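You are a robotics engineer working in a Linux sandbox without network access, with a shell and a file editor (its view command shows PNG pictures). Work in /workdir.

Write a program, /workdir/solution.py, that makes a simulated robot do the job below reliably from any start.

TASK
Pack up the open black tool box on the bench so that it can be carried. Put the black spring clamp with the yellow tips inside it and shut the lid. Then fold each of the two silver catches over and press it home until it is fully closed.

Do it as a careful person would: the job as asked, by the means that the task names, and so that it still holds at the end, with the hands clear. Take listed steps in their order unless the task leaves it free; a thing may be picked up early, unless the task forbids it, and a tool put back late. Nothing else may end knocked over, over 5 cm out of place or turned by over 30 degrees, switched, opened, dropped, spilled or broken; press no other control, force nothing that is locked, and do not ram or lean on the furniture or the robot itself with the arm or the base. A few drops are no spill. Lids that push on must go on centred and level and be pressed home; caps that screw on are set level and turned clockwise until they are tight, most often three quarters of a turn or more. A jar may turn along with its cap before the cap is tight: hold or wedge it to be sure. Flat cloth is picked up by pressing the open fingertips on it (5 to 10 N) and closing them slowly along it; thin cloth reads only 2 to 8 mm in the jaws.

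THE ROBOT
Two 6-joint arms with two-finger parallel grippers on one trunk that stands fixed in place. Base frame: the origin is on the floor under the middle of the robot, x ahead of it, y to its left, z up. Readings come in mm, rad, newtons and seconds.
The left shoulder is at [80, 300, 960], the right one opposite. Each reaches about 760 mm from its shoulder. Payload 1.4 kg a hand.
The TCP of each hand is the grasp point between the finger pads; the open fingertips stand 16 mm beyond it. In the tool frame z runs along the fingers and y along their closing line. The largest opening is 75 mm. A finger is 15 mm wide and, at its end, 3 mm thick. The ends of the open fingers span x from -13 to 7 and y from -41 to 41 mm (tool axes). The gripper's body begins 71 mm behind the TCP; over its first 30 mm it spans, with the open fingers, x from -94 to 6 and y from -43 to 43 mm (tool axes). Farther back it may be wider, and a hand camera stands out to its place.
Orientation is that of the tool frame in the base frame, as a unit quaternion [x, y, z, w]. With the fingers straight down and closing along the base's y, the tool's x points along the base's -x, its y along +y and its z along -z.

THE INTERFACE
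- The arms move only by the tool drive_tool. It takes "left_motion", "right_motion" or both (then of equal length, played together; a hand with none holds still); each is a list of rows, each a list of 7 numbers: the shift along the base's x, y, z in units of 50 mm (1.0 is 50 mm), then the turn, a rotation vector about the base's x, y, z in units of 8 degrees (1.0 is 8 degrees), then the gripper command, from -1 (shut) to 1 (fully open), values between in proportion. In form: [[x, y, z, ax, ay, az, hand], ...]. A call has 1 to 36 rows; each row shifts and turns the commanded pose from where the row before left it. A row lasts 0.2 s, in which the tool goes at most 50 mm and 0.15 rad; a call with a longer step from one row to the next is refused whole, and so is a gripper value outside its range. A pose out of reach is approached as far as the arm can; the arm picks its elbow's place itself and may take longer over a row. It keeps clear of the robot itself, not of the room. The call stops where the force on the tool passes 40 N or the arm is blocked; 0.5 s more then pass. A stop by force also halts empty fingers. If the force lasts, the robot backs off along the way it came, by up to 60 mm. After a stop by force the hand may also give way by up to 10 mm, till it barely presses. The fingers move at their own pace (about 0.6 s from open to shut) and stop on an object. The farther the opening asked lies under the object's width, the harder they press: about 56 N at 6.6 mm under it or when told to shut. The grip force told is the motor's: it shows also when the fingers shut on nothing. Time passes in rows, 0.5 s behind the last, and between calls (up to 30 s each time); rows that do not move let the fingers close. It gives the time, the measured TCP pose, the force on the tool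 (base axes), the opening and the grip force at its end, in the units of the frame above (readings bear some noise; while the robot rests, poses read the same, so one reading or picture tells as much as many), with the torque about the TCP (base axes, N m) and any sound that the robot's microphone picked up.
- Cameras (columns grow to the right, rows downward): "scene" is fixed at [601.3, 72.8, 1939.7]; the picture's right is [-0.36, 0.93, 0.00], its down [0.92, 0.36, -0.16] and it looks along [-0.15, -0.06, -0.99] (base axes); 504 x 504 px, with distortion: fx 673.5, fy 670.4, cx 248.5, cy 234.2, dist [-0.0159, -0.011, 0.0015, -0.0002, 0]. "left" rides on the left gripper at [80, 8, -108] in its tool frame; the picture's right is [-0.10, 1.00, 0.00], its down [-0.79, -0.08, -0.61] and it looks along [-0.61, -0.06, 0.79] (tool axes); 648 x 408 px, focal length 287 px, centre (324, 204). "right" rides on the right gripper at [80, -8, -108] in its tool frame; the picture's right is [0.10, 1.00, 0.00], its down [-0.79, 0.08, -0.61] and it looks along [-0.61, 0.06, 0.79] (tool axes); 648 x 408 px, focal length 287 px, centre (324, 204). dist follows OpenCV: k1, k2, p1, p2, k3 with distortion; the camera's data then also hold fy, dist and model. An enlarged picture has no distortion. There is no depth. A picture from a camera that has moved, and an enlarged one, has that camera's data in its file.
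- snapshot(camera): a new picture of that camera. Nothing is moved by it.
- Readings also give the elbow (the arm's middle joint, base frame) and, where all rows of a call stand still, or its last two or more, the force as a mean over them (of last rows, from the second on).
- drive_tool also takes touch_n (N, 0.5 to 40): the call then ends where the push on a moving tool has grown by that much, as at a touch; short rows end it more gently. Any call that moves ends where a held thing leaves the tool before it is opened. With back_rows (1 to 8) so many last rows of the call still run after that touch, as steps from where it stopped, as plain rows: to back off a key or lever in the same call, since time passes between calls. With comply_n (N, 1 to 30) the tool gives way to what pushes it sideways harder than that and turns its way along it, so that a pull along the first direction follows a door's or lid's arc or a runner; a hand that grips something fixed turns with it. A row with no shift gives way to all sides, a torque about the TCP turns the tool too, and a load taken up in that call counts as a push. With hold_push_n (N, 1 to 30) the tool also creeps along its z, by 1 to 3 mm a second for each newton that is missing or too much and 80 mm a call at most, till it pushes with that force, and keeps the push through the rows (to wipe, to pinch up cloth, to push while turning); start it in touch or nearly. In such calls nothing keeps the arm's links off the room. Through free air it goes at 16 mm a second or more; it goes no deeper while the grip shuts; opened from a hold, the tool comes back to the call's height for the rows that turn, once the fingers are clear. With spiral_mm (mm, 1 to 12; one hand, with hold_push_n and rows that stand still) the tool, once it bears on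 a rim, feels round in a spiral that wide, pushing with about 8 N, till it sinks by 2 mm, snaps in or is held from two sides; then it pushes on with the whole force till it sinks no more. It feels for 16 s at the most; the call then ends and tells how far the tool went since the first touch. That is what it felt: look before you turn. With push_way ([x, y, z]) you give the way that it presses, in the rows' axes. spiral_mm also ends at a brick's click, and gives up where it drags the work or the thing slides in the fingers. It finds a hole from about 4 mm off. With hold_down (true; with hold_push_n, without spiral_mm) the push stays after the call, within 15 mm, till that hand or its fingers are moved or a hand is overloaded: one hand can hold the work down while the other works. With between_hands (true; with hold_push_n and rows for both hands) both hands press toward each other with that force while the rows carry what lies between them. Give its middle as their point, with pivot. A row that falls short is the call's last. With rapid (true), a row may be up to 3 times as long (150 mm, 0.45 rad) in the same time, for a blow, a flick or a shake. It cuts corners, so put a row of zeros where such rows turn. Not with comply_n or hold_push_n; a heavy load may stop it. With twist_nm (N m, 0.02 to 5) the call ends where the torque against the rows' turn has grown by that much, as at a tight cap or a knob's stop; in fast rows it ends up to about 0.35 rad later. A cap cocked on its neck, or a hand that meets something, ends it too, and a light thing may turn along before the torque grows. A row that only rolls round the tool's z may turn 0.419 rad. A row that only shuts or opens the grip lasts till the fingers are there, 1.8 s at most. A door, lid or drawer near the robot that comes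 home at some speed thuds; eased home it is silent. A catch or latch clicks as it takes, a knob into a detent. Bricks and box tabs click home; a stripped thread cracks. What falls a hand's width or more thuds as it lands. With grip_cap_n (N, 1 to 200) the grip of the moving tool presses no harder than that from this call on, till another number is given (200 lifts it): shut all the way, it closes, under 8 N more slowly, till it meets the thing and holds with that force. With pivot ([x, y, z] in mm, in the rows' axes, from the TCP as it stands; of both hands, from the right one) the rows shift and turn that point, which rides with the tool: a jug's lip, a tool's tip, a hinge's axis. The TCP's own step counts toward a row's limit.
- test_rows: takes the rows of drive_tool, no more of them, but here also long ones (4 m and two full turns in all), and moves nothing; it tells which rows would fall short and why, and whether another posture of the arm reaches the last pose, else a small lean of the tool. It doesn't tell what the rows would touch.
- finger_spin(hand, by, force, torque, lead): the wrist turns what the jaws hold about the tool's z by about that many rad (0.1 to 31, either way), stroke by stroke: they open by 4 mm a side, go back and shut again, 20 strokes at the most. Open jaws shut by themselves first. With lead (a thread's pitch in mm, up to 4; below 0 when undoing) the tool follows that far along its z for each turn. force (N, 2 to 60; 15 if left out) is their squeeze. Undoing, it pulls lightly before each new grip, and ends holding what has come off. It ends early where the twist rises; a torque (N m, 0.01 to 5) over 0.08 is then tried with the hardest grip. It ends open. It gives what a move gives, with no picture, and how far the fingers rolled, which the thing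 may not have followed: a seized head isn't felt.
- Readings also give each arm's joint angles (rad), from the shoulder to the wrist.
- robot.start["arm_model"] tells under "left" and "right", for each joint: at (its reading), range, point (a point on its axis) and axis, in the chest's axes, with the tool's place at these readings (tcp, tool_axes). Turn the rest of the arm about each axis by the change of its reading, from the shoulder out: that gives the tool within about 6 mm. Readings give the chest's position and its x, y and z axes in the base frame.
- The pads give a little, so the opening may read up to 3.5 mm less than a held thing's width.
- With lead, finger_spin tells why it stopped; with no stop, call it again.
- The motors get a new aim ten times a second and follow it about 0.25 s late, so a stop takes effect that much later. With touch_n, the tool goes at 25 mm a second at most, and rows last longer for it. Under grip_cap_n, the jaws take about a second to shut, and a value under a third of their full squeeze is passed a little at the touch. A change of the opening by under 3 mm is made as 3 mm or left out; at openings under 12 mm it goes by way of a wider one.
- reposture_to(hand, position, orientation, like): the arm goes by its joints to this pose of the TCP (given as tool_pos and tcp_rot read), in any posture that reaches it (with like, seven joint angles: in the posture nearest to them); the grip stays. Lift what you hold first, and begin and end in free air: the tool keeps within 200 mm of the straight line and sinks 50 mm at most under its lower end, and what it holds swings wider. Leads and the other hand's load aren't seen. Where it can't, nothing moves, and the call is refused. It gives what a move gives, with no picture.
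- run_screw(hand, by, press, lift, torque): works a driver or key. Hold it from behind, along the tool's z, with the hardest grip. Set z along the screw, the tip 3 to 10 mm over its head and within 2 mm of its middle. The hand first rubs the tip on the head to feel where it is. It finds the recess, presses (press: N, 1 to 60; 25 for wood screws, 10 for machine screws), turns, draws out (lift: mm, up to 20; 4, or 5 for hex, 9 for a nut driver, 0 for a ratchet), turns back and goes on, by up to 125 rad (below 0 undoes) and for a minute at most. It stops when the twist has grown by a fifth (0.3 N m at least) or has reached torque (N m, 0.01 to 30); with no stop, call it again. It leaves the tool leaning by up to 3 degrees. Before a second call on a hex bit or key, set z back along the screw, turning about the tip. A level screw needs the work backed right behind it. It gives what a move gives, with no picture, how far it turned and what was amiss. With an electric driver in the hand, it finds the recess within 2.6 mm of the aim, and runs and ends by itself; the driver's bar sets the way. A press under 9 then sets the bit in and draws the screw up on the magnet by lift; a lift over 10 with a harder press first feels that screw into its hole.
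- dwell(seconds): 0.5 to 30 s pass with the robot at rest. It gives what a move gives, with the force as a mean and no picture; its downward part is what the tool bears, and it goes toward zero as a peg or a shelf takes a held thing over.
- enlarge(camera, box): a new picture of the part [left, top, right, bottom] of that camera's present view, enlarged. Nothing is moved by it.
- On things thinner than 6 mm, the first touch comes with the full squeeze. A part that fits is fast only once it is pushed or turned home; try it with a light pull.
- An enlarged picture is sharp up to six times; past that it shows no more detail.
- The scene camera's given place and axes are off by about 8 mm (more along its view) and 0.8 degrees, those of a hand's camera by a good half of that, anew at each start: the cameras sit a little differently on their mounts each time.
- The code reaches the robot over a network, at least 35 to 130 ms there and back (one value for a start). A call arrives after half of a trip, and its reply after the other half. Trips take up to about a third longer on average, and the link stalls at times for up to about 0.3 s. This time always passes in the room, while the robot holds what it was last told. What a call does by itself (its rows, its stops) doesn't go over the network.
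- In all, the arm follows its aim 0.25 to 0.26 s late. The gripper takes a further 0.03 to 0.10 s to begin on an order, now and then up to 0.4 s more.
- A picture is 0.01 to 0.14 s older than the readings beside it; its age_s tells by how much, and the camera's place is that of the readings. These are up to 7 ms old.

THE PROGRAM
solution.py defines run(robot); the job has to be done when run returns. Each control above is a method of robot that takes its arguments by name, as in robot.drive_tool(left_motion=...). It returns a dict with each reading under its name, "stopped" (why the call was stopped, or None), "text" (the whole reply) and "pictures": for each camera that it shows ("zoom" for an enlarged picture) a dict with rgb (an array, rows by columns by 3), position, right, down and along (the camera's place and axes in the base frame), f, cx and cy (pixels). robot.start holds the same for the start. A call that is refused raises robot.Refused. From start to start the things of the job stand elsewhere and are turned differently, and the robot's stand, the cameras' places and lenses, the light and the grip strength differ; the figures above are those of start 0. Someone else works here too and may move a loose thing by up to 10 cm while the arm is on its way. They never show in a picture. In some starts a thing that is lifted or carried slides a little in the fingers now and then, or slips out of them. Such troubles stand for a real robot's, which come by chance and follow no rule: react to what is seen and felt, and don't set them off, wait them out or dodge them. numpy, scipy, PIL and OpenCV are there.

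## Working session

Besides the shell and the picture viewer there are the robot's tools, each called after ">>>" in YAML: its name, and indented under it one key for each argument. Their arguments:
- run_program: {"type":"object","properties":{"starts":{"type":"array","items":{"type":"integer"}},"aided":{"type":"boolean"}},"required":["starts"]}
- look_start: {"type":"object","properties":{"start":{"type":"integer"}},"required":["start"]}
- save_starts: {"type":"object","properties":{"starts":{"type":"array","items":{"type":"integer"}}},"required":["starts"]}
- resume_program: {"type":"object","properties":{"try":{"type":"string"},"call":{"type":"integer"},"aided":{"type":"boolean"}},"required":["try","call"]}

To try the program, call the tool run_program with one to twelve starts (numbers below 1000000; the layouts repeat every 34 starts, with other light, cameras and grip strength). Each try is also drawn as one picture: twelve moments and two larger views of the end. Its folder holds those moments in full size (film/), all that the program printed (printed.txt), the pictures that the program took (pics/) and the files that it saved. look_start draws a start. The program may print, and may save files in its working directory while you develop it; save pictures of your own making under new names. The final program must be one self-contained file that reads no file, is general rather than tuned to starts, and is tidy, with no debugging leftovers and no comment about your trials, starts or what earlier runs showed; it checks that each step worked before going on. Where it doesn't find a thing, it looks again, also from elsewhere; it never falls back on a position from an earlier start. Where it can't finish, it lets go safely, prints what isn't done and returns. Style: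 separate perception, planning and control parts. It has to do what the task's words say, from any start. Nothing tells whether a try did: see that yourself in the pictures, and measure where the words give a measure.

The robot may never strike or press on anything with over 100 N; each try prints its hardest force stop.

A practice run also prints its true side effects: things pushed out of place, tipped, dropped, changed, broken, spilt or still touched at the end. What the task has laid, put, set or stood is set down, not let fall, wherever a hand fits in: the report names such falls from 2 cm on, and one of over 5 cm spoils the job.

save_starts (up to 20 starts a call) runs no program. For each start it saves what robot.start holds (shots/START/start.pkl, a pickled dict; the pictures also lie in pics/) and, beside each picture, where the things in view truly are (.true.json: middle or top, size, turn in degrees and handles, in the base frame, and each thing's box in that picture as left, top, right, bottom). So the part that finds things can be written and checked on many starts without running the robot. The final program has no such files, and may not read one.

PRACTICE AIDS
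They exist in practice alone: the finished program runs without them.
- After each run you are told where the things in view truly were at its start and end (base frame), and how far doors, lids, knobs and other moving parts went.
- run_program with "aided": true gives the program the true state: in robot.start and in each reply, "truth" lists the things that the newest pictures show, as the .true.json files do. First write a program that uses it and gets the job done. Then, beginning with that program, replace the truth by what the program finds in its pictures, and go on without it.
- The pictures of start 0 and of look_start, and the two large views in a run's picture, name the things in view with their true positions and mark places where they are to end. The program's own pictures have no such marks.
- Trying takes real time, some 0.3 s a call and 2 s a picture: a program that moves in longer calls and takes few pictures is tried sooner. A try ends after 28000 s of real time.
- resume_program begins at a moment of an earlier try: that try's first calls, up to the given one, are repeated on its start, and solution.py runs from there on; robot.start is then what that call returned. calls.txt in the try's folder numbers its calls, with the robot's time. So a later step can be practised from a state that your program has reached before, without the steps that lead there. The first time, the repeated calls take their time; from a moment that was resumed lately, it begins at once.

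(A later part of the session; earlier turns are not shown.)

>>> run_program:
  starts: [200,201,202,203,204,205,206,207,208,209,210,211]
  aided: false

```text
start 200: the program ran to its end; ended at 239 s after 114 calls; force stops 0; side effects: none; picture: runs/038_start200/film.png
truly, at the start (base frame, mm): spring clamp middle [551.0, 242.0, 872.0], turned 135.0 degrees; tool box middle [570.0, 15.0, 921.0], turned 180.0 degrees; tool box lid middle [570.0, -159.0, 1079.0], turned to 105.0 degrees (shut 0.0, open 105.0); tool box left catch middle [682.0, 155.0, 939.0], turned to 100.0 degrees (shut 0.0, open 100.0); tool box right catch middle [458.0, 155.0, 939.0], turned to 100.0 degrees (shut 0.0, open 100.0); microfibre cloth middle [415.0, -457.0, 863.0], its own corners [[487.0, -537.0, 863.0], [494.0, -390.0, 866.0], [347.0, -380.0, 866.0], [340.0, -527.0, 864.0]], 100% lying open; low e tuning peg middle [483.0, -365.0, 939.0], turned to -180.0 degrees (shut -180.0, open 180.0); plectrum middle [379.0, -589.0, 861.0], turned -130.0 degrees; top e tuning peg middle [597.0, -365.0, 939.0], turned to 0.0 degrees (shut -180.0, open 180.0); cork neck rest middle [540.0, -530.0, 893.0], turned 90.0 degrees; marker pen middle [730.0, 200.0, 869.0], turned 90.0 degrees; plectrum middle [411.0, -628.0, 861.0], turned 160.0 degrees; plectrum middle [382.0, -670.0, 861.0], turned 90.0 degrees
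truly, at the end (base frame, mm): tool box middle [580.0, 17.0, 921.0], turned -180.0 degrees; tool box lid middle [580.0, 21.0, 1026.0], turned to -0.0 degrees (shut 0.0, open 105.0); tool box left catch middle [691.0, 131.0, 986.0], turned to 0.0 degrees (shut 0.0, open 100.0); tool box right catch middle [467.0, 130.0, 986.0], turned to 0.0 degrees (shut 0.0, open 100.0); d tuning peg middle [483.0, -265.0, 939.0], turned to 90.0 degrees (shut -180.0, open 180.0); a tuning peg middle [483.0, -315.0, 939.0], turned to -0.0 degrees (shut -180.0, open 180.0); low e tuning peg middle [483.0, -365.0, 939.0], turned to -180.0 degrees (shut -180.0, open 180.0); marker pen middle [730.0, 200.0, 869.0], turned 90.0 degrees; g tuning peg middle [597.0, -265.0, 939.0], turned to 0.0 degrees (shut -180.0, open 180.0); b tuning peg middle [597.0, -315.0, 939.0], turned to -90.0 degrees (shut -180.0, open 180.0)
truly, parts that move: tool box lid turns from 0 (shut) to 105 (open) degrees: 105 at the start, -0 to 105 on the way, -0 at the end; tool box left catch turns from 0 (shut) to 100 (open) degrees: 100 at the start, -0 to 100 on the way, 0 at the end; tool box right catch turns from 0 (shut) to 100 (open) degrees: 100 at the start, 0 to 100 on the way, 0 at the end; low e tuning peg turns from -180 (shut) to 180 (open) degrees: -180 at the start, -180 to -180 on the way, -180 at the end; top e tuning peg turns from -180 (shut) to 180 (open) degrees: 0 at the start, 0 to 0 on the way, 0 at the end; guitar low e string slides from 0 (shut) to 3 (open) mm: -0 at the start, -0 to -0 on the way, -0 at the end; guitar a string slides from 0 (shut) to 3 (open) mm: -0 at the start, -0 to -0 on the way, -0 at the end; guitar d string slides from 0 (shut) to 3 (open) mm: -0 at the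 start, -0 to -0 on the way, -0 at the end

start 201: the program ran to its end; ended at 245 s after 117 calls; force stops 0; side effects: none; picture: runs/038_start201/film.png
truly, at the start (base frame, mm): spring clamp middle [601.0, 218.0, 872.0], turned -69.0 degrees; tool box middle [620.0, 15.0, 921.0], turned 180.0 degrees; tool box lid middle [620.0, -159.0, 1079.0], turned to 105.0 degrees (shut 0.0, open 105.0); tool box left catch middle [732.0, 155.0, 939.0], turned to 100.0 degrees (shut 0.0, open 100.0); tool box right catch middle [508.0, 155.0, 939.0], turned to 100.0 degrees (shut 0.0, open 100.0); a tuning peg middle [533.0, -315.0, 939.0], turned to -0.0 degrees (shut -180.0, open 180.0); d tuning peg middle [533.0, -265.0, 939.0], turned to 90.0 degrees (shut -180.0, open 180.0); low e tuning peg middle [533.0, -365.0, 939.0], turned to -180.0 degrees (shut -180.0, open 180.0); microfibre cloth middle [465.0, -457.0, 863.0], its own corners [[537.0, -537.0, 863.0], [544.0, -390.0, 866.0], [397.0, -380.0, 866.0], [390.0, -527.0, 864.0]], 100% lying open; b tuning peg middle [647.0, -315.0, 939.0], turned to -90.0 degrees (shut -180.0, open 180.0); g tuning peg middle [647.0, -265.0, 939.0], turned to 0.0 degrees (shut -180.0, open 180.0); top e tuning peg middle [647.0, -365.0, 939.0], turned to 0.0 degrees (shut -180.0, open 180.0); cork neck rest middle [590.0, -530.0, 893.0], turned 90.0 degrees; marker pen middle [780.0, 200.0, 869.0], turned 90.0 degrees
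truly, at the end (base frame, mm): tool box middle [636.0, 7.0, 921.0], turned -177.0 degrees; tool box lid middle [636.0, 11.0, 1026.0], turned to -0.0 degrees (shut 0.0, open 105.0); tool box left catch middle [742.0, 126.0, 986.0], turned to 0.0 degrees (shut 0.0, open 100.0); tool box right catch middle [518.0, 114.0, 986.0], turned to 0.0 degrees (shut 0.0, open 100.0); d tuning peg middle [533.0, -265.0, 939.0], turned to 90.0 degrees (shut -180.0, open 180.0); a tuning peg middle [533.0, -315.0, 939.0], turned to -0.0 degrees (shut -180.0, open 180.0); marker pen middle [780.0, 200.0, 869.0], turned 90.0 degrees; low e tuning peg middle [533.0, -365.0, 939.0], turned to -180.0 degrees (shut -180.0, open 180.0); g tuning peg middle [647.0, -265.0, 939.0], turned to 0.0 degrees (shut -180.0, open 180.0)
truly, parts that move: tool box lid turns from 0 (shut) to 105 (open) degrees: 105 at the start, -0 to 105 on the way, -0 at the end; tool box left catch turns from 0 (shut) to 100 (open) degrees: 100 at the start, -0 to 100 on the way, 0 at the end; tool box right catch turns from 0 (shut) to 100 (open) degrees: 100 at the start, 0 to 100 on the way, 0 at the end; a tuning peg turns from -180 (shut) to 180 (open) degrees: -0 at the start, -0 to -0 on the way, -0 at the end; d tuning peg turns from -180 (shut) to 180 (open) degrees: 90 at the start, 90 to 90 on the way, 90 at the end; low e tuning peg turns from -180 (shut) to 180 (open) degrees: -180 at the start, -180 to -180 on the way, -180 at the end; b tuning peg turns from -180 (shut) to 180 (open) degrees: -90 at the start, -90 to -90 on the way, -90 at the end; g tuning peg turns from -180 (shut) to 180 (open) degrees: 0 at the start, 0 to 0 on the way, 0 at the end

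start 202: the program ran to its end; ended at 261 s after 123 calls; force stops 0; side effects: none; picture: runs/038_start202/film.png
truly, at the start (base frame, mm): spring clamp middle [574.0, 113.0, 872.0], turned -173.0 degrees; tool box middle [520.0, -85.0, 921.0], turned 180.0 degrees; tool box lid middle [520.0, -259.0, 1079.0], turned to 105.0 degrees (shut 0.0, open 105.0); tool box left catch middle [632.0, 55.0, 939.0], turned to 100.0 degrees (shut 0.0, open 100.0); tool box right catch middle [408.0, 55.0, 939.0], turned to 100.0 degrees (shut 0.0, open 100.0); a tuning peg middle [433.0, -415.0, 939.0], turned to -0.0 degrees (shut -180.0, open 180.0); low e tuning peg middle [433.0, -465.0, 939.0], turned to -180.0 degrees (shut -180.0, open 180.0); microfibre cloth middle [365.0, -557.0, 863.0], its own corners [[437.0, -637.0, 863.0], [444.0, -490.0, 866.0], [297.0, -480.0, 866.0], [290.0, -627.0, 864.0]], 100% lying open; b tuning peg middle [547.0, -415.0, 939.0], turned to -90.0 degrees (shut -180.0, open 180.0); top e tuning peg middle [547.0, -465.0, 939.0], turned to 0.0 degrees (shut -180.0, open 180.0); cork neck rest middle [490.0, -630.0, 893.0], turned 90.0 degrees; marker pen middle [680.0, 100.0, 869.0], turned 90.0 degrees
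truly, at the end (base frame, mm): tool box middle [528.0, -82.0, 921.0], turned -180.0 degrees; tool box lid middle [528.0, -78.0, 1026.0], turned to -0.0 degrees (shut 0.0, open 105.0); tool box left catch middle [640.0, 31.0, 986.0], turned to 0.0 degrees (shut 0.0, open 100.0); tool box right catch middle [416.0, 31.0, 986.0], turned to 0.0 degrees (shut 0.0, open 100.0); d tuning peg middle [433.0, -365.0, 939.0], turned to 90.0 degrees (shut -180.0, open 180.0); a tuning peg middle [433.0, -415.0, 939.0], turned to -0.0 degrees (shut -180.0, open 180.0); low e tuning peg middle [433.0, -465.0, 939.0], turned to -180.0 degrees (shut -180.0, open 180.0); marker pen middle [680.0, 100.0, 869.0], turned 91.0 degrees; g tuning peg middle [547.0, -365.0, 939.0], turned to 0.0 degrees (shut -180.0, open 180.0); b tuning peg middle [547.0, -415.0, 939.0], turned to -90.0 degrees (shut -180.0, open 180.0)
truly, parts that move: tool box lid turns from 0 (shut) to 105 (open) degrees: 105 at the start, -0 to 105 on the way, -0 at the end; tool box left catch turns from 0 (shut) to 100 (open) degrees: 100 at the start, -0 to 100 on the way, 0 at the end; tool box right catch turns from 0 (shut) to 100 (open) degrees: 100 at the start, 0 to 100 on the way, 0 at the end; a tuning peg turns from -180 (shut) to 180 (open) degrees: -0 at the start, -0 to -0 on the way, -0 at the end; low e tuning peg turns from -180 (shut) to 180 (open) degrees: -180 at the start, -180 to -180 on the way, -180 at the end; b tuning peg turns from -180 (shut) to 180 (open) degrees: -90 at the start, -90 to -90 on the way, -90 at the end; top e tuning peg turns from -180 (shut) to 180 (open) degrees: 0 at the start, 0 to 0 on the way, 0 at the end; d tuning peg turns from -180 (shut) to 180 (open) degrees: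 90 at the start, 90 to 90 on the way, 90 at the end

start 203: the program ran to its end; ended at 255 s after 117 calls; force stops 0; side effects: none; picture: runs/038_start203/film.png
truly, at the start (base frame, mm): spring clamp middle [476.0, 141.0, 872.0], turned 30.0 degrees; tool box middle [520.0, -85.0, 921.0], turned 180.0 degrees; tool box lid middle [520.0, -259.0, 1079.0], turned to 105.0 degrees (shut 0.0, open 105.0); tool box left catch middle [632.0, 55.0, 939.0], turned to 100.0 degrees (shut 0.0, open 100.0); tool box right catch middle [408.0, 55.0, 939.0], turned to 100.0 degrees (shut 0.0, open 100.0); low e tuning peg middle [433.0, -465.0, 939.0], turned to -180.0 degrees (shut -180.0, open 180.0); microfibre cloth middle [365.0, -557.0, 863.0], its own corners [[437.0, -637.0, 863.0], [444.0, -490.0, 866.0], [297.0, -480.0, 866.0], [290.0, -627.0, 864.0]], 100% lying open; top e tuning peg middle [547.0, -465.0, 939.0], turned to 0.0 degrees (shut -180.0, open 180.0); cork neck rest middle [490.0, -630.0, 893.0], turned 90.0 degrees; marker pen middle [680.0, 100.0, 869.0], turned 90.0 degrees; label printer plug middle [650.0, -230.0, 872.0], turned 90.0 degrees
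truly, at the end (base frame, mm): tool box middle [526.0, -81.0, 922.0], turned 180.0 degrees; tool box lid middle [526.0, -78.0, 1026.0], turned to -0.0 degrees (shut 0.0, open 105.0); tool box left catch middle [638.0, 31.0, 986.0], turned to 0.0 degrees (shut 0.0, open 100.0); tool box right catch middle [414.0, 32.0, 986.0], turned to 0.0 degrees (shut 0.0, open 100.0); d tuning peg middle [433.0, -365.0, 939.0], turned to 90.0 degrees (shut -180.0, open 180.0); a tuning peg middle [433.0, -415.0, 939.0], turned to -0.0 degrees (shut -180.0, open 180.0); low e tuning peg middle [433.0, -465.0, 939.0], turned to -180.0 degrees (shut -180.0, open 180.0); g tuning peg middle [547.0, -365.0, 939.0], turned to 0.0 degrees (shut -180.0, open 180.0); marker pen middle [680.0, 100.0, 869.0], turned 90.0 degrees; b tuning peg middle [547.0, -415.0, 939.0], turned to -90.0 degrees (shut -180.0, open 180.0)
truly, parts that move: tool box lid turns from 0 (shut) to 105 (open) degrees: 105 at the start, -0 to 105 on the way, -0 at the end; tool box left catch turns from 0 (shut) to 100 (open) degrees: 100 at the start, -0 to 100 on the way, 0 at the end; tool box right catch turns from 0 (shut) to 100 (open) degrees: 100 at the start, 0 to 100 on the way, 0 at the end; low e tuning peg turns from -180 (shut) to 180 (open) degrees: -180 at the start, -180 to -180 on the way, -180 at the end; top e tuning peg turns from -180 (shut) to 180 (open) degrees: 0 at the start, 0 to 0 on the way, 0 at the end; guitar low e string slides from 0 (shut) to 3 (open) mm: -0 at the start, -0 to -0 on the way, -0 at the end; guitar a string slides from 0 (shut) to 3 (open) mm: -0 at the start, -0 to -0 on the way, -0 at the end; guitar d string slides from 0 (shut) to 3 (open) mm: -0 at the start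, -0 to -0 on the way, -0 at the end

start 204: the program ran to its end; ended at 246 s after 117 calls; force stops 0; side effects: none; picture: runs/038_start204/film.png
truly, at the start (base frame, mm): spring clamp middle [617.0, 238.0, 873.0], turned -115.0 degrees; tool box middle [570.0, 15.0, 921.0], turned 180.0 degrees; tool box lid middle [570.0, -159.0, 1079.0], turned to 105.0 degrees (shut 0.0, open 105.0); tool box left catch middle [682.0, 155.0, 939.0], turned to 100.0 degrees (shut 0.0, open 100.0); tool box right catch middle [458.0, 155.0, 939.0], turned to 100.0 degrees (shut 0.0, open 100.0); microfibre cloth middle [415.0, -457.0, 863.0], its own corners [[487.0, -537.0, 863.0], [494.0, -390.0, 866.0], [347.0, -380.0, 866.0], [340.0, -527.0, 864.0]], 100% lying open; low e tuning peg middle [483.0, -365.0, 939.0], turned to -180.0 degrees (shut -180.0, open 180.0); top e tuning peg middle [597.0, -365.0, 939.0], turned to 0.0 degrees (shut -180.0, open 180.0); cork neck rest middle [540.0, -530.0, 893.0], turned 90.0 degrees; marker pen middle [730.0, 200.0, 869.0], turned 90.0 degrees
truly, at the end (base frame, mm): tool box middle [584.0, 17.0, 921.0], turned 179.0 degrees; tool box lid middle [584.0, 21.0, 1026.0], turned to -0.0 degrees (shut 0.0, open 105.0); tool box left catch middle [697.0, 129.0, 986.0], turned to 0.0 degrees (shut 0.0, open 100.0); tool box right catch middle [473.0, 131.0, 986.0], turned to 0.0 degrees (shut 0.0, open 100.0); d tuning peg middle [483.0, -265.0, 939.0], turned to 90.0 degrees (shut -180.0, open 180.0); a tuning peg middle [483.0, -315.0, 939.0], turned to -0.0 degrees (shut -180.0, open 180.0); low e tuning peg middle [483.0, -365.0, 939.0], turned to -180.0 degrees (shut -180.0, open 180.0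); marker pen middle [730.0, 200.0, 869.0], turned 90.0 degrees; g tuning peg middle [597.0, -265.0, 939.0], turned to 0.0 degrees (shut -180.0, open 180.0); b tuning peg middle [597.0, -315.0, 939.0], turned to -90.0 degrees (shut -180.0, open 180.0)
truly, parts that move: tool box lid turns from 0 (shut) to 105 (open) degrees: 105 at the start, -0 to 105 on the way, -0 at the end; tool box left catch turns from 0 (shut) to 100 (open) degrees: 100 at the start, -0 to 100 on the way, 0 at the end; tool box right catch turns from 0 (shut) to 100 (open) degrees: 100 at the start, -0 to 100 on the way, 0 at the end; low e tuning peg turns from -180 (shut) to 180 (open) degrees: -180 at the start, -180 to -180 on the way, -180 at the end; top e tuning peg turns from -180 (shut) to 180 (open) degrees: 0 at the start, 0 to 0 on the way, 0 at the end; guitar low e string slides from 0 (shut) to 3 (open) mm: -0 at the start, -0 to -0 on the way, -0 at the end; guitar a string slides from 0 (shut) to 3 (open) mm: -0 at the start, -0 to -0 on the way, -0 at the end; d tuning peg turns from -180 (shut) to 180 (open) degrees: 90 at the start, 90 to 90 on the way, 90 at the end

start 205: the program ran to its end; ended at 228 s after 113 calls; force stops 0; side effects: none; picture: runs/038_start205/film.png
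truly, at the start (base frame, mm): spring clamp middle [520.0, 127.0, 872.0], turned 126.0 degrees; tool box middle [520.0, -85.0, 921.0], turned 180.0 degrees; tool box lid middle [520.0, -259.0, 1079.0], turned to 105.0 degrees (shut 0.0, open 105.0); tool box left catch middle [632.0, 55.0, 939.0], turned to 100.0 degrees (shut 0.0, open 100.0); tool box right catch middle [408.0, 55.0, 939.0], turned to 100.0 degrees (shut 0.0, open 100.0); d tuning peg middle [433.0, -365.0, 939.0], turned to 90.0 degrees (shut -180.0, open 180.0); low e tuning peg middle [433.0, -465.0, 939.0], turned to -180.0 degrees (shut -180.0, open 180.0); microfibre cloth middle [365.0, -557.0, 863.0], its own corners [[437.0, -637.0, 863.0], [444.0, -490.0, 866.0], [297.0, -480.0, 866.0], [290.0, -627.0, 864.0]], 100% lying open; g tuning peg middle [547.0, -365.0, 939.0], turned to 0.0 degrees (shut -180.0, open 180.0); cork neck rest middle [490.0, -630.0, 893.0], turned 90.0 degrees; marker pen middle [680.0, 100.0, 869.0], turned 90.0 degrees
truly, at the end (base frame, mm): tool box middle [526.0, -80.0, 922.0], turned 179.0 degrees; tool box lid middle [526.0, -77.0, 1026.0], turned to -0.0 degrees (shut 0.0, open 105.0); tool box left catch middle [640.0, 30.0, 986.0], turned to 0.0 degrees (shut 0.0, open 100.0); tool box right catch middle [416.0, 34.0, 986.0], turned to 0.0 degrees (shut 0.0, open 100.0); d tuning peg middle [433.0, -365.0, 939.0], turned to 90.0 degrees (shut -180.0, open 180.0); a tuning peg middle [433.0, -415.0, 939.0], turned to -0.0 degrees (shut -180.0, open 180.0); marker pen middle [680.0, 100.0, 869.0], turned 90.0 degrees; g tuning peg middle [547.0, -365.0, 939.0], turned to 0.0 degrees (shut -180.0, open 180.0)
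truly, parts that move: tool box lid turns from 0 (shut) to 105 (open) degrees: 105 at the start, -0 to 105 on the way, -0 at the end; tool box left catch turns from 0 (shut) to 100 (open) degrees: 100 at the start, -0 to 100 on the way, 0 at the end; tool box right catch turns from 0 (shut) to 100 (open) degrees: 100 at the start, -0 to 100 on the way, 0 at the end; d tuning peg turns from -180 (shut) to 180 (open) degrees: 90 at the start, 90 to 90 on the way, 90 at the end; low e tuning peg turns from -180 (shut) to 180 (open) degrees: -180 at the start, -180 to -180 on the way, -180 at the end; g tuning peg turns from -180 (shut) to 180 (open) degrees: 0 at the start, 0 to 0 on the way, 0 at the end; a tuning peg turns from -180 (shut) to 180 (open) degrees: -0 at the start, -0 to -0 on the way, -0 at the end; label printer lid turns from 0 (shut) to 95 (open) degrees: -0 at the start, -0 to -0 on the way, -0 at the end

start 206: the program ran to its end; ended at 239 s after 113 calls; force stops 0; side effects: none; picture: runs/038_start206/film.png
truly, at the start (base frame, mm): spring clamp middle [620.0, 212.0, 872.0], turned 98.0 degrees; tool box middle [570.0, 15.0, 921.0], turned 180.0 degrees; tool box lid middle [570.0, -159.0, 1079.0], turned to 105.0 degrees (shut 0.0, open 105.0); tool box left catch middle [682.0, 155.0, 939.0], turned to 100.0 degrees (shut 0.0, open 100.0); tool box right catch middle [458.0, 155.0, 939.0], turned to 100.0 degrees (shut 0.0, open 100.0); microfibre cloth middle [415.0, -457.0, 863.0], its own corners [[487.0, -537.0, 863.0], [494.0, -390.0, 866.0], [347.0, -380.0, 866.0], [340.0, -527.0, 864.0]], 100% lying open; low e tuning peg middle [483.0, -365.0, 939.0], turned to -180.0 degrees (shut -180.0, open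 180.0); top e tuning peg middle [597.0, -365.0, 939.0], turned to 0.0 degrees (shut -180.0, open 180.0); plectrum middle [379.0, -589.0, 861.0], turned -130.0 degrees; cork neck rest middle [540.0, -530.0, 893.0], turned 90.0 degrees; marker pen middle [730.0, 200.0, 869.0], turned 90.0 degrees; plectrum middle [411.0, -628.0, 861.0], turned 160.0 degrees; plectrum middle [382.0, -670.0, 861.0], turned 90.0 degrees; label printer plug middle [700.0, -130.0, 872.0], turned 90.0 degrees
truly, at the end (base frame, mm): tool box middle [580.0, 17.0, 922.0], turned 179.0 degrees; tool box lid middle [580.0, 21.0, 1026.0], turned to -0.0 degrees (shut 0.0, open 105.0); tool box left catch middle [693.0, 129.0, 986.0], turned to 0.0 degrees (shut 0.0, open 100.0); tool box right catch middle [469.0, 131.0, 986.0], turned to 0.0 degrees (shut 0.0, open 100.0); d tuning peg middle [483.0, -265.0, 939.0], turned to 90.0 degrees (shut -180.0, open 180.0); a tuning peg middle [483.0, -315.0, 939.0], turned to -0.0 degrees (shut -180.0, open 180.0); low e tuning peg middle [483.0, -365.0, 939.0], turned to -180.0 degrees (shut -180.0, open 180.0); g tuning peg middle [597.0, -265.0, 939.0], turned to 0.0 degrees (shut -180.0, open 180.0); marker pen middle [727.0, 200.0, 870.0], turned 99.0 degrees; b tuning peg middle [597.0, -315.0, 939.0], turned to -90.0 degrees (shut -180.0, open 180.0)
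truly, parts that move: tool box lid turns from 0 (shut) to 105 (open) degrees: 105 at the start, -0 to 105 on the way, -0 at the end; tool box left catch turns from 0 (shut) to 100 (open) degrees: 100 at the start, -0 to 100 on the way, 0 at the end; tool box right catch turns from 0 (shut) to 100 (open) degrees: 100 at the start, 0 to 100 on the way, 0 at the end; low e tuning peg turns from -180 (shut) to 180 (open) degrees: -180 at the start, -180 to -180 on the way, -180 at the end; top e tuning peg turns from -180 (shut) to 180 (open) degrees: 0 at the start, 0 to 0 on the way, 0 at the end; guitar low e string slides from 0 (shut) to 3 (open) mm: -0 at the start, -0 to -0 on the way, -0 at the end; guitar a string slides from 0 (shut) to 3 (open) mm: -0 at the start, -0 to -0 on the way, -0 at the end; guitar d string slides from 0 (shut) to 3 (open) mm: -0 at the start, -0 to -0 on the way, -0 at the end

start 207: the program ran to its end; ended at 219 s after 110 calls; force stops 0; side effects: none; picture: runs/038_start207/film.png
truly, at the start (base frame, mm): spring clamp middle [568.0, 251.0, 872.0], turned -12.0 degrees; tool box middle [570.0, 15.0, 921.0], turned 180.0 degrees; tool box lid middle [570.0, -159.0, 1079.0], turned to 105.0 degrees (shut 0.0, open 105.0); tool box left catch middle [682.0, 155.0, 939.0], turned to 100.0 degrees (shut 0.0, open 100.0); tool box right catch middle [458.0, 155.0, 939.0], turned to 100.0 degrees (shut 0.0, open 100.0); a tuning peg middle [483.0, -315.0, 939.0], turned to -0.0 degrees (shut -180.0, open 180.0); microfibre cloth middle [415.0, -457.0, 863.0], its own corners [[487.0, -537.0, 863.0], [494.0, -390.0, 866.0], [347.0, -380.0, 866.0], [340.0, -527.0, 864.0]], 100% lying open; low e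 tuning peg middle [483.0, -365.0, 939.0], turned to -180.0 degrees (shut -180.0, open 180.0); b tuning peg middle [597.0, -315.0, 939.0], turned to -90.0 degrees (shut -180.0, open 180.0); top e tuning peg middle [597.0, -365.0, 939.0], turned to 0.0 degrees (shut -180.0, open 180.0); cork neck rest middle [540.0, -530.0, 893.0], turned 90.0 degrees; marker pen middle [730.0, 200.0, 869.0], turned 90.0 degrees; label printer plug middle [700.0, -130.0, 872.0], turned 90.0 degrees
truly, at the end (base frame, mm): tool box middle [583.0, 17.0, 921.0], turned 179.0 degrees; tool box lid middle [583.0, 20.0, 1026.0], turned to -0.0 degrees (shut 0.0, open 105.0); tool box left catch middle [697.0, 128.0, 986.0], turned to 0.0 degrees (shut 0.0, open 100.0); tool box right catch middle [473.0, 131.0, 986.0], turned to 0.0 degrees (shut 0.0, open 100.0); d tuning peg middle [483.0, -265.0, 939.0], turned to 90.0 degrees (shut -180.0, open 180.0); a tuning peg middle [483.0, -315.0, 939.0], turned to -0.0 degrees (shut -180.0, open 180.0); low e tuning peg middle [483.0, -365.0, 939.0], turned to -180.0 degrees (shut -180.0, open 180.0); marker pen middle [730.0, 200.0, 869.0], turned 90.0 degrees; g tuning peg middle [597.0, -265.0, 939.0], turned to 0.0 degrees (shut -180.0, open 180.0); b tuning peg middle [597.0, -315.0, 939.0], turned to -90.0 degrees (shut -180.0, open 180.0)
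truly, parts that move: tool box lid turns from 0 (shut) to 105 (open) degrees: 105 at the start, -0 to 105 on the way, -0 at the end; tool box left catch turns from 0 (shut) to 100 (open) degrees: 100 at the start, -0 to 100 on the way, 0 at the end; tool box right catch turns from 0 (shut) to 100 (open) degrees: 100 at the start, 0 to 100 on the way, 0 at the end; a tuning peg turns from -180 (shut) to 180 (open) degrees: -0 at the start, -0 to -0 on the way, -0 at the end; low e tuning peg turns from -180 (shut) to 180 (open) degrees: -180 at the start, -180 to -180 on the way, -180 at the end; b tuning peg turns from -180 (shut) to 180 (open) degrees: -90 at the start, -90 to -90 on the way, -90 at the end; top e tuning peg turns from -180 (shut) to 180 (open) degrees: 0 at the start, 0 to 0 on the way, 0 at the end; guitar low e string slides from 0 (shut) to 3 (open) mm: -0 at the start, -0 to -0 on the way, -0 at the end

start 208: the program ran to its end; ended at 244 s after 109 calls; force stops 0; side effects: none; picture: runs/038_start208/film.png
truly, at the start (base frame, mm): spring clamp middle [571.0, 209.0, 872.0], turned -6.0 degrees; tool box middle [620.0, 15.0, 921.0], turned 180.0 degrees; tool box lid middle [620.0, -159.0, 1079.0], turned to 105.0 degrees (shut 0.0, open 105.0); tool box left catch middle [732.0, 155.0, 939.0], turned to 100.0 degrees (shut 0.0, open 100.0); tool box right catch middle [508.0, 155.0, 939.0], turned to 100.0 degrees (shut 0.0, open 100.0); a tuning peg middle [533.0, -315.0, 939.0], turned to -0.0 degrees (shut -180.0, open 180.0); microfibre cloth middle [465.0, -457.0, 863.0], its own corners [[537.0, -537.0, 863.0], [544.0, -390.0, 866.0], [397.0, -380.0, 866.0], [390.0, -527.0, 864.0]], 100% lying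 open; b tuning peg middle [647.0, -315.0, 939.0], turned to -90.0 degrees (shut -180.0, open 180.0); top e tuning peg middle [647.0, -365.0, 939.0], turned to 0.0 degrees (shut -180.0, open 180.0); cork neck rest middle [590.0, -530.0, 893.0], turned 90.0 degrees; label printer plug middle [750.0, -130.0, 872.0], turned 90.0 degrees; marker pen middle [780.0, 200.0, 869.0], turned 90.0 degrees
truly, at the end (base frame, mm): tool box middle [628.0, 18.0, 921.0], turned 178.0 degrees; tool box lid middle [628.0, 21.0, 1026.0], turned to -0.0 degrees (shut 0.0, open 105.0); tool box left catch middle [743.0, 127.0, 986.0], turned to 0.0 degrees (shut 0.0, open 100.0); tool box right catch middle [519.0, 134.0, 986.0], turned to 0.0 degrees (shut 0.0, open 100.0); d tuning peg middle [533.0, -265.0, 939.0], turned to 90.0 degrees (shut -180.0, open 180.0); a tuning peg middle [533.0, -315.0, 939.0], turned to -0.0 degrees (shut -180.0, open 180.0); marker pen middle [780.0, 200.0, 869.0], turned 90.0 degrees; low e tuning peg middle [533.0, -365.0, 939.0], turned to -180.0 degrees (shut -180.0, open 180.0); g tuning peg middle [647.0, -265.0, 939.0], turned to 0.0 degrees (shut -180.0, open 180.0); b tuning peg middle [647.0, -315.0, 939.0], turned to -90.0 degrees (shut -180.0, open 180.0)
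truly, parts that move: tool box lid turns from 0 (shut) to 105 (open) degrees: 105 at the start, -0 to 105 on the way, -0 at the end; tool box left catch turns from 0 (shut) to 100 (open) degrees: 100 at the start, -0 to 100 on the way, 0 at the end; tool box right catch turns from 0 (shut) to 100 (open) degrees: 100 at the start, -0 to 100 on the way, 0 at the end; a tuning peg turns from -180 (shut) to 180 (open) degrees: -0 at the start, -0 to -0 on the way, -0 at the end; b tuning peg turns from -180 (shut) to 180 (open) degrees: -90 at the start, -90 to -90 on the way, -90 at the end; top e tuning peg turns from -180 (shut) to 180 (open) degrees: 0 at the start, 0 to 0 on the way, 0 at the end; guitar low e string slides from 0 (shut) to 3 (open) mm: -0 at the start, -0 to -0 on the way, -0 at the end; guitar a string slides from 0 (shut) to 3 (open) mm: -0 at the start, -0 to -0 on the way, -0 at the end

start 209: the program ran to its end; ended at 239 s after 116 calls; force stops 0; side effects: none; picture: runs/038_start209/film.png
truly, at the start (base frame, mm): spring clamp middle [552.0, 118.0, 872.0], turned 143.0 degrees; tool box middle [520.0, -85.0, 921.0], turned 180.0 degrees; tool box lid middle [520.0, -259.0, 1079.0], turned to 105.0 degrees (shut 0.0, open 105.0); tool box left catch middle [632.0, 55.0, 939.0], turned to 100.0 degrees (shut 0.0, open 100.0); tool box right catch middle [408.0, 55.0, 939.0], turned to 100.0 degrees (shut 0.0, open 100.0); a tuning peg middle [433.0, -415.0, 939.0], turned to -0.0 degrees (shut -180.0, open 180.0); low e tuning peg middle [433.0, -465.0, 939.0], turned to -180.0 degrees (shut -180.0, open 180.0); microfibre cloth middle [365.0, -557.0, 863.0], its own corners [[437.0, -637.0, 863.0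], [444.0, -490.0, 866.0], [297.0, -480.0, 866.0], [290.0, -627.0, 864.0]], 100% lying open; b tuning peg middle [547.0, -415.0, 939.0], turned to -90.0 degrees (shut -180.0, open 180.0); top e tuning peg middle [547.0, -465.0, 939.0], turned to 0.0 degrees (shut -180.0, open 180.0); cork neck rest middle [490.0, -630.0, 893.0], turned 90.0 degrees; marker pen middle [680.0, 100.0, 869.0], turned 90.0 degrees
truly, at the end (base frame, mm): tool box middle [528.0, -83.0, 921.0], turned 180.0 degrees; tool box lid middle [528.0, -79.0, 1026.0], turned to -0.0 degrees (shut 0.0, open 105.0); tool box left catch middle [640.0, 30.0, 986.0], turned to 0.0 degrees (shut 0.0, open 100.0); tool box right catch middle [416.0, 30.0, 986.0], turned to 0.0 degrees (shut 0.0, open 100.0); d tuning peg middle [433.0, -365.0, 939.0], turned to 90.0 degrees (shut -180.0, open 180.0); a tuning peg middle [433.0, -415.0, 939.0], turned to -0.0 degrees (shut -180.0, open 180.0); marker pen middle [680.0, 100.0, 869.0], turned 90.0 degrees; low e tuning peg middle [433.0, -465.0, 939.0], turned to -180.0 degrees (shut -180.0, open 180.0); g tuning peg middle [547.0, -365.0, 939.0], turned to 0.0 degrees (shut -180.0, open 180.0)
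truly, parts that move: tool box lid turns from 0 (shut) to 105 (open) degrees: 105 at the start, -0 to 105 on the way, -0 at the end; tool box left catch turns from 0 (shut) to 100 (open) degrees: 100 at the start, -0 to 100 on the way, 0 at the end; tool box right catch turns from 0 (shut) to 100 (open) degrees: 100 at the start, 0 to 100 on the way, 0 at the end; a tuning peg turns from -180 (shut) to 180 (open) degrees: -0 at the start, -0 to -0 on the way, -0 at the end; low e tuning peg turns from -180 (shut) to 180 (open) degrees: -180 at the start, -180 to -180 on the way, -180 at the end; b tuning peg turns from -180 (shut) to 180 (open) degrees: -90 at the start, -90 to -90 on the way, -90 at the end; top e tuning peg turns from -180 (shut) to 180 (open) degrees: 0 at the start, 0 to 0 on the way, 0 at the end; d tuning peg turns from -180 (shut) to 180 (open) degrees: 90 at the start, 90 to 90 on the way, 90 at the end

start 210: the program ran to its end; ended at 237 s after 113 calls; force stops 0; side effects: none; picture: runs/038_start210/film.png
truly, at the start (base frame, mm): spring clamp middle [545.0, 176.0, 872.0], turned 148.0 degrees; tool box middle [570.0, -35.0, 921.0], turned 180.0 degrees; tool box lid middle [570.0, -209.0, 1079.0], turned to 105.0 degrees (shut 0.0, open 105.0); tool box left catch middle [682.0, 105.0, 939.0], turned to 100.0 degrees (shut 0.0, open 100.0); tool box right catch middle [458.0, 105.0, 939.0], turned to 100.0 degrees (shut 0.0, open 100.0); a tuning peg middle [483.0, -365.0, 939.0], turned to -0.0 degrees (shut -180.0, open 180.0); low e tuning peg middle [483.0, -415.0, 939.0], turned to -180.0 degrees (shut -180.0, open 180.0); microfibre cloth middle [415.0, -507.0, 863.0], its own corners [[487.0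, -587.0, 863.0], [494.0, -440.0, 866.0], [347.0, -430.0, 866.0], [340.0, -577.0, 864.0]], 100% lying open; g tuning peg middle [597.0, -315.0, 939.0], turned to 0.0 degrees (shut -180.0, open 180.0); b tuning peg middle [597.0, -365.0, 939.0], turned to -90.0 degrees (shut -180.0, open 180.0); top e tuning peg middle [597.0, -415.0, 939.0], turned to 0.0 degrees (shut -180.0, open 180.0); cork neck rest middle [540.0, -580.0, 893.0], turned 90.0 degrees; marker pen middle [730.0, 150.0, 869.0], turned 90.0 degrees
truly, at the end (base frame, mm): tool box middle [583.0, -6.0, 921.0], turned 169.0 degrees; tool box lid middle [584.0, -3.0, 1026.0], turned to -0.0 degrees (shut 0.0, open 105.0); tool box left catch middle [714.0, 83.0, 986.0], turned to 0.0 degrees (shut 0.0, open 100.0); tool box right catch middle [494.0, 125.0, 986.0], turned to 0.0 degrees (shut 0.0, open 100.0); d tuning peg middle [483.0, -315.0, 939.0], turned to 90.0 degrees (shut -180.0, open 180.0); a tuning peg middle [483.0, -365.0, 939.0], turned to -0.0 degrees (shut -180.0, open 180.0); low e tuning peg middle [483.0, -415.0, 939.0], turned to -180.0 degrees (shut -180.0, open 180.0); marker pen middle [730.0, 150.0, 869.0], turned 90.0 degrees; g tuning peg middle [597.0, -315.0, 939.0], turned to 0.0 degrees (shut -180.0, open 180.0); b tuning peg middle [597.0, -365.0, 939.0], turned to -90.0 degrees (shut -180.0, open 180.0); microfibre cloth middle [415.0, -507.0, 863.0], its own corners [[487.0, -587.0, 863.0], [494.0, -440.0, 866.0], [347.0, -430.0, 866.0], [340.0, -577.0, 864.0]], 100% lying open; top e tuning peg middle [597.0, -415.0, 939.0], turned to 0.0 degrees (shut -180.0, open 180.0)
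truly, parts that move: tool box lid turns from 0 (shut) to 105 (open) degrees: 105 at the start, -0 to 105 on the way, -0 at the end; tool box left catch turns from 0 (shut) to 100 (open) degrees: 100 at the start, -0 to 100 on the way, 0 at the end; tool box right catch turns from 0 (shut) to 100 (open) degrees: 100 at the start, -0 to 100 on the way, 0 at the end; a tuning peg turns from -180 (shut) to 180 (open) degrees: -0 at the start, -0 to -0 on the way, -0 at the end; low e tuning peg turns from -180 (shut) to 180 (open) degrees: -180 at the start, -180 to -180 on the way, -180 at the end; g tuning peg turns from -180 (shut) to 180 (open) degrees: 0 at the start, 0 to 0 on the way, 0 at the end; b tuning peg turns from -180 (shut) to 180 (open) degrees: -90 at the start, -90 to -90 on the way, -90 at the end; top e tuning peg turns from -180 (shut) to 180 (open) degrees: 0 at the start, 0 to 0 on the way, 0 at the end

start 211: the program ran to its end; ended at 254 s after 111 calls; force stops 0; side effects: none; picture: runs/038_start211/film.png
truly, at the start (base frame, mm): spring clamp middle [642.0, 216.0, 872.0], turned 77.0 degrees; tool box middle [620.0, 15.0, 921.0], turned 180.0 degrees; tool box lid middle [620.0, -159.0, 1079.0], turned to 105.0 degrees (shut 0.0, open 105.0); tool box left catch middle [732.0, 155.0, 939.0], turned to 100.0 degrees (shut 0.0, open 100.0); tool box right catch middle [508.0, 155.0, 939.0], turned to 100.0 degrees (shut 0.0, open 100.0); a tuning peg middle [533.0, -315.0, 939.0], turned to -0.0 degrees (shut -180.0, open 180.0); d tuning peg middle [533.0, -265.0, 939.0], turned to 90.0 degrees (shut -180.0, open 180.0); microfibre cloth middle [465.0, -457.0, 863.0], its own corners [[537.0, -537.0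, 863.0], [544.0, -390.0, 866.0], [397.0, -380.0, 866.0], [390.0, -527.0, 864.0]], 100% lying open; b tuning peg middle [647.0, -315.0, 939.0], turned to -90.0 degrees (shut -180.0, open 180.0); g tuning peg middle [647.0, -265.0, 939.0], turned to 0.0 degrees (shut -180.0, open 180.0); top e tuning peg middle [647.0, -365.0, 939.0], turned to 0.0 degrees (shut -180.0, open 180.0); cork neck rest middle [590.0, -530.0, 893.0], turned 90.0 degrees; marker pen middle [780.0, 200.0, 869.0], turned 90.0 degrees
truly, at the end (base frame, mm): tool box middle [629.0, 17.0, 922.0], turned 180.0 degrees; tool box lid middle [629.0, 21.0, 1026.0], turned to -0.0 degrees (shut 0.0, open 105.0); tool box left catch middle [741.0, 130.0, 986.0], turned to 0.0 degrees (shut 0.0, open 100.0); tool box right catch middle [517.0, 130.0, 986.0], turned to 0.0 degrees (shut 0.0, open 100.0); d tuning peg middle [533.0, -265.0, 939.0], turned to 90.0 degrees (shut -180.0, open 180.0); a tuning peg middle [533.0, -315.0, 939.0], turned to -0.0 degrees (shut -180.0, open 180.0); low e tuning peg middle [533.0, -365.0, 939.0], turned to -180.0 degrees (shut -180.0, open 180.0); marker pen middle [780.0, 200.0, 869.0], turned 90.0 degrees; g tuning peg middle [647.0, -265.0, 939.0], turned to 0.0 degrees (shut -180.0, open 180.0); b tuning peg middle [647.0, -315.0, 939.0], turned to -90.0 degrees (shut -180.0, open 180.0)
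truly, parts that move: tool box lid turns from 0 (shut) to 105 (open) degrees: 105 at the start, -0 to 105 on the way, -0 at the end; tool box left catch turns from 0 (shut) to 100 (open) degrees: 100 at the start, -0 to 100 on the way, 0 at the end; tool box right catch turns from 0 (shut) to 100 (open) degrees: 100 at the start, -0 to 100 on the way, 0 at the end; a tuning peg turns from -180 (shut) to 180 (open) degrees: -0 at the start, -0 to -0 on the way, -0 at the end; d tuning peg turns from -180 (shut) to 180 (open) degrees: 90 at the start, 90 to 90 on the way, 90 at the end; b tuning peg turns from -180 (shut) to 180 (open) degrees: -90 at the start, -90 to -90 on the way, -90 at the end; g tuning peg turns from -180 (shut) to 180 (open) degrees: 0 at the start, 0 to 0 on the way, 0 at the end; top e tuning peg turns from -180 (shut) to 180 (open) degrees: 0 at the start, 0 to 0 on the way, 0 at the end
```

```bash
cd /workdir; for d in runs/038_*; do echo $d printed=$(wc -c < $d/printed.txt) pics=$(ls $d/pics/*.png | wc -l); done; ls runs/038_start210 runs/038_start210/pics runs/038_start210/film | head -90; cut -c1-220 runs/038_start210/calls.txt | sed -n '1,130p'
```

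```text
runs/038_start200 printed=0 pics=33
runs/038_start201 printed=0 pics=32
runs/038_start202 printed=0 pics=33
runs/038_start203 printed=0 pics=33
runs/038_start204 printed=0 pics=32
runs/038_start205 printed=0 pics=30
runs/038_start206 printed=0 pics=31
runs/038_start207 printed=0 pics=30
runs/038_start208 printed=0 pics=30
runs/038_start209 printed=0 pics=31
runs/038_start210 printed=0 pics=30
runs/038_start211 printed=0 pics=32
runs/038_start210:
calls.txt
film
film.png
pics
printed.txt
solution.py

runs/038_start210/film:
00_0s.png
01_11s.png
02_32s.png
03_51s.png
04_69s.png
05_81s.png
06_101s.png
07_116s.png
08_143s.png
09_172s.png
10_203s.png
11_237s.png

runs/038_start210/pics:
000_left.json
000_left.png
000_right.json
000_right.png
000_scene.json
000_scene.png
001_scene.json
001_scene.png
007_scene.json
007_scene.png
008_left.json
008_left.png
009_scene.json
009_scene.png
013_left.json
013_left.png
016_left.json
016_left.png
018_left.json
018_left.png
025_left.json
025_left.png
030_scene.json
030_scene.png
031_left.json
031_left.png
039_scene.json
039_scene.png
040_left.json
040_left.png
041_scene.json
041_scene.png
043_scene.json
043_scene.png
044_left.json
044_left.png
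047_scene.json
047_scene.png
048_right.json
048_right.png
065_scene.json
065_scene.png
066_left.json
066_left.png
068_scene.json
068_scene.png
069_left.json
069_left.png
073_left.json
073_left.png
078_left.json
078_left.png
104_scene.json
104_scene.png
105_left.json
105_left.png
109_left.json
109_left.png
113_left.json
113_left.png
1 0.2 s snapshot
2 3.5 s drive_tool
3 5.9 s drive_tool
4 11.2 s drive_tool
5 11.3 s snapshot
6 11.7 s snapshot
7 11.9 s snapshot
8 24.8 s drive_tool
9 28.4 s drive_tool
10 28.5 s snapshot
11 32.0 s drive_tool
12 32.1 s snapshot
13 35.1 s drive_tool
14 35.2 s snapshot
15 37.4 s drive_tool
16 38.8 s drive_tool
17 40.2 s drive_tool
18 43.6 s drive_tool
19 43.7 s snapshot
20 46.5 s drive_tool
21 48.3 s drive_tool
22 50.7 s drive_tool
23 50.8 s snapshot
24 51.2 s snapshot
25 55.0 s drive_tool
26 57.3 s drive_tool
27 60.0 s drive_tool
28 64.5 s drive_tool
29 68.8 s drive_tool
30 68.9 s snapshot
31 69.3 s snapshot
32 69.5 s snapshot
33 72.7 s drive_tool
34 72.8 s snapshot
35 76.5 s snapshot
36 81.0 s drive_tool
37 81.1 s snapshot
38 81.5 s snapshot
39 83.3 s drive_tool
40 89.1 s drive_tool
41 91.4 s drive_tool
42 93.0 s drive_tool
43 94.2 s drive_tool
44 95.8 s drive_tool
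45 101.0 s drive_tool
46 104.4 s drive_tool
47 108.2 s drive_tool
48 110.7 s drive_tool
49 115.6 s drive_tool
50 115.7 s snapshot
51 118.8 s snapshot
52 120.1 s drive_tool
53 120.2 s snapshot
54 120.6 s snapshot
55 123.0 s drive_tool
56 127.8 s drive_tool
57 127.9 s snapshot
58 131.1 s drive_tool
59 135.2 s drive_tool
60 136.4 s drive_tool
61 136.5 s snapshot
62 138.3 s drive_tool
63 141.2 s drive_tool
64 143.0 s drive_tool
65 144.4 s drive_tool
66 145.6 s drive_tool
67 146.8 s drive_tool
68 148.1 s drive_tool
69 149.3 s drive_tool
70 150.5 s drive_tool
71 151.7 s drive_tool
72 152.9 s drive_tool
73 154.1 s drive_tool
74 155.3 s drive_tool
75 156.5 s drive_tool
76 157.7 s drive_tool
77 158.9 s drive_tool
78 160.1 s drive_tool
79 162.5 s drive_tool
80 163.9 s drive_tool
81 165.3 s drive_tool
82 172.2 s drive_tool
83 172.3 s snapshot
84 172.8 s snapshot
85 175.1 s drive_tool
86 182.1 s drive_tool
87 182.2 s snapshot
88 185.3 s drive_tool
89 189.6 s drive_tool
90 190.7 s drive_tool
91 190.8 s snapshot
92 192.6 s drive_tool
93 196.1 s drive_tool
94 198.7 s drive_tool
95 201.5 s drive_tool
96 203.3 s drive_tool
97 204.3 s drive_tool
98 205.1 s drive_tool
99 206.8 s drive_tool
100 208.2 s drive_tool
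101 209.6 s drive_tool
102 211.0 s drive_tool
103 212.6 s drive_tool
104 214.2 s drive_tool
105 215.8 s drive_tool
106 217.4 s drive_tool
107 218.8 s drive_tool
108 220.2 s drive_tool
109 222.1 s drive_tool
110 223.9 s drive_tool
111 228.6 s drive_tool
112 236.5 s drive_tool
113 237.3 s drive_tool
```

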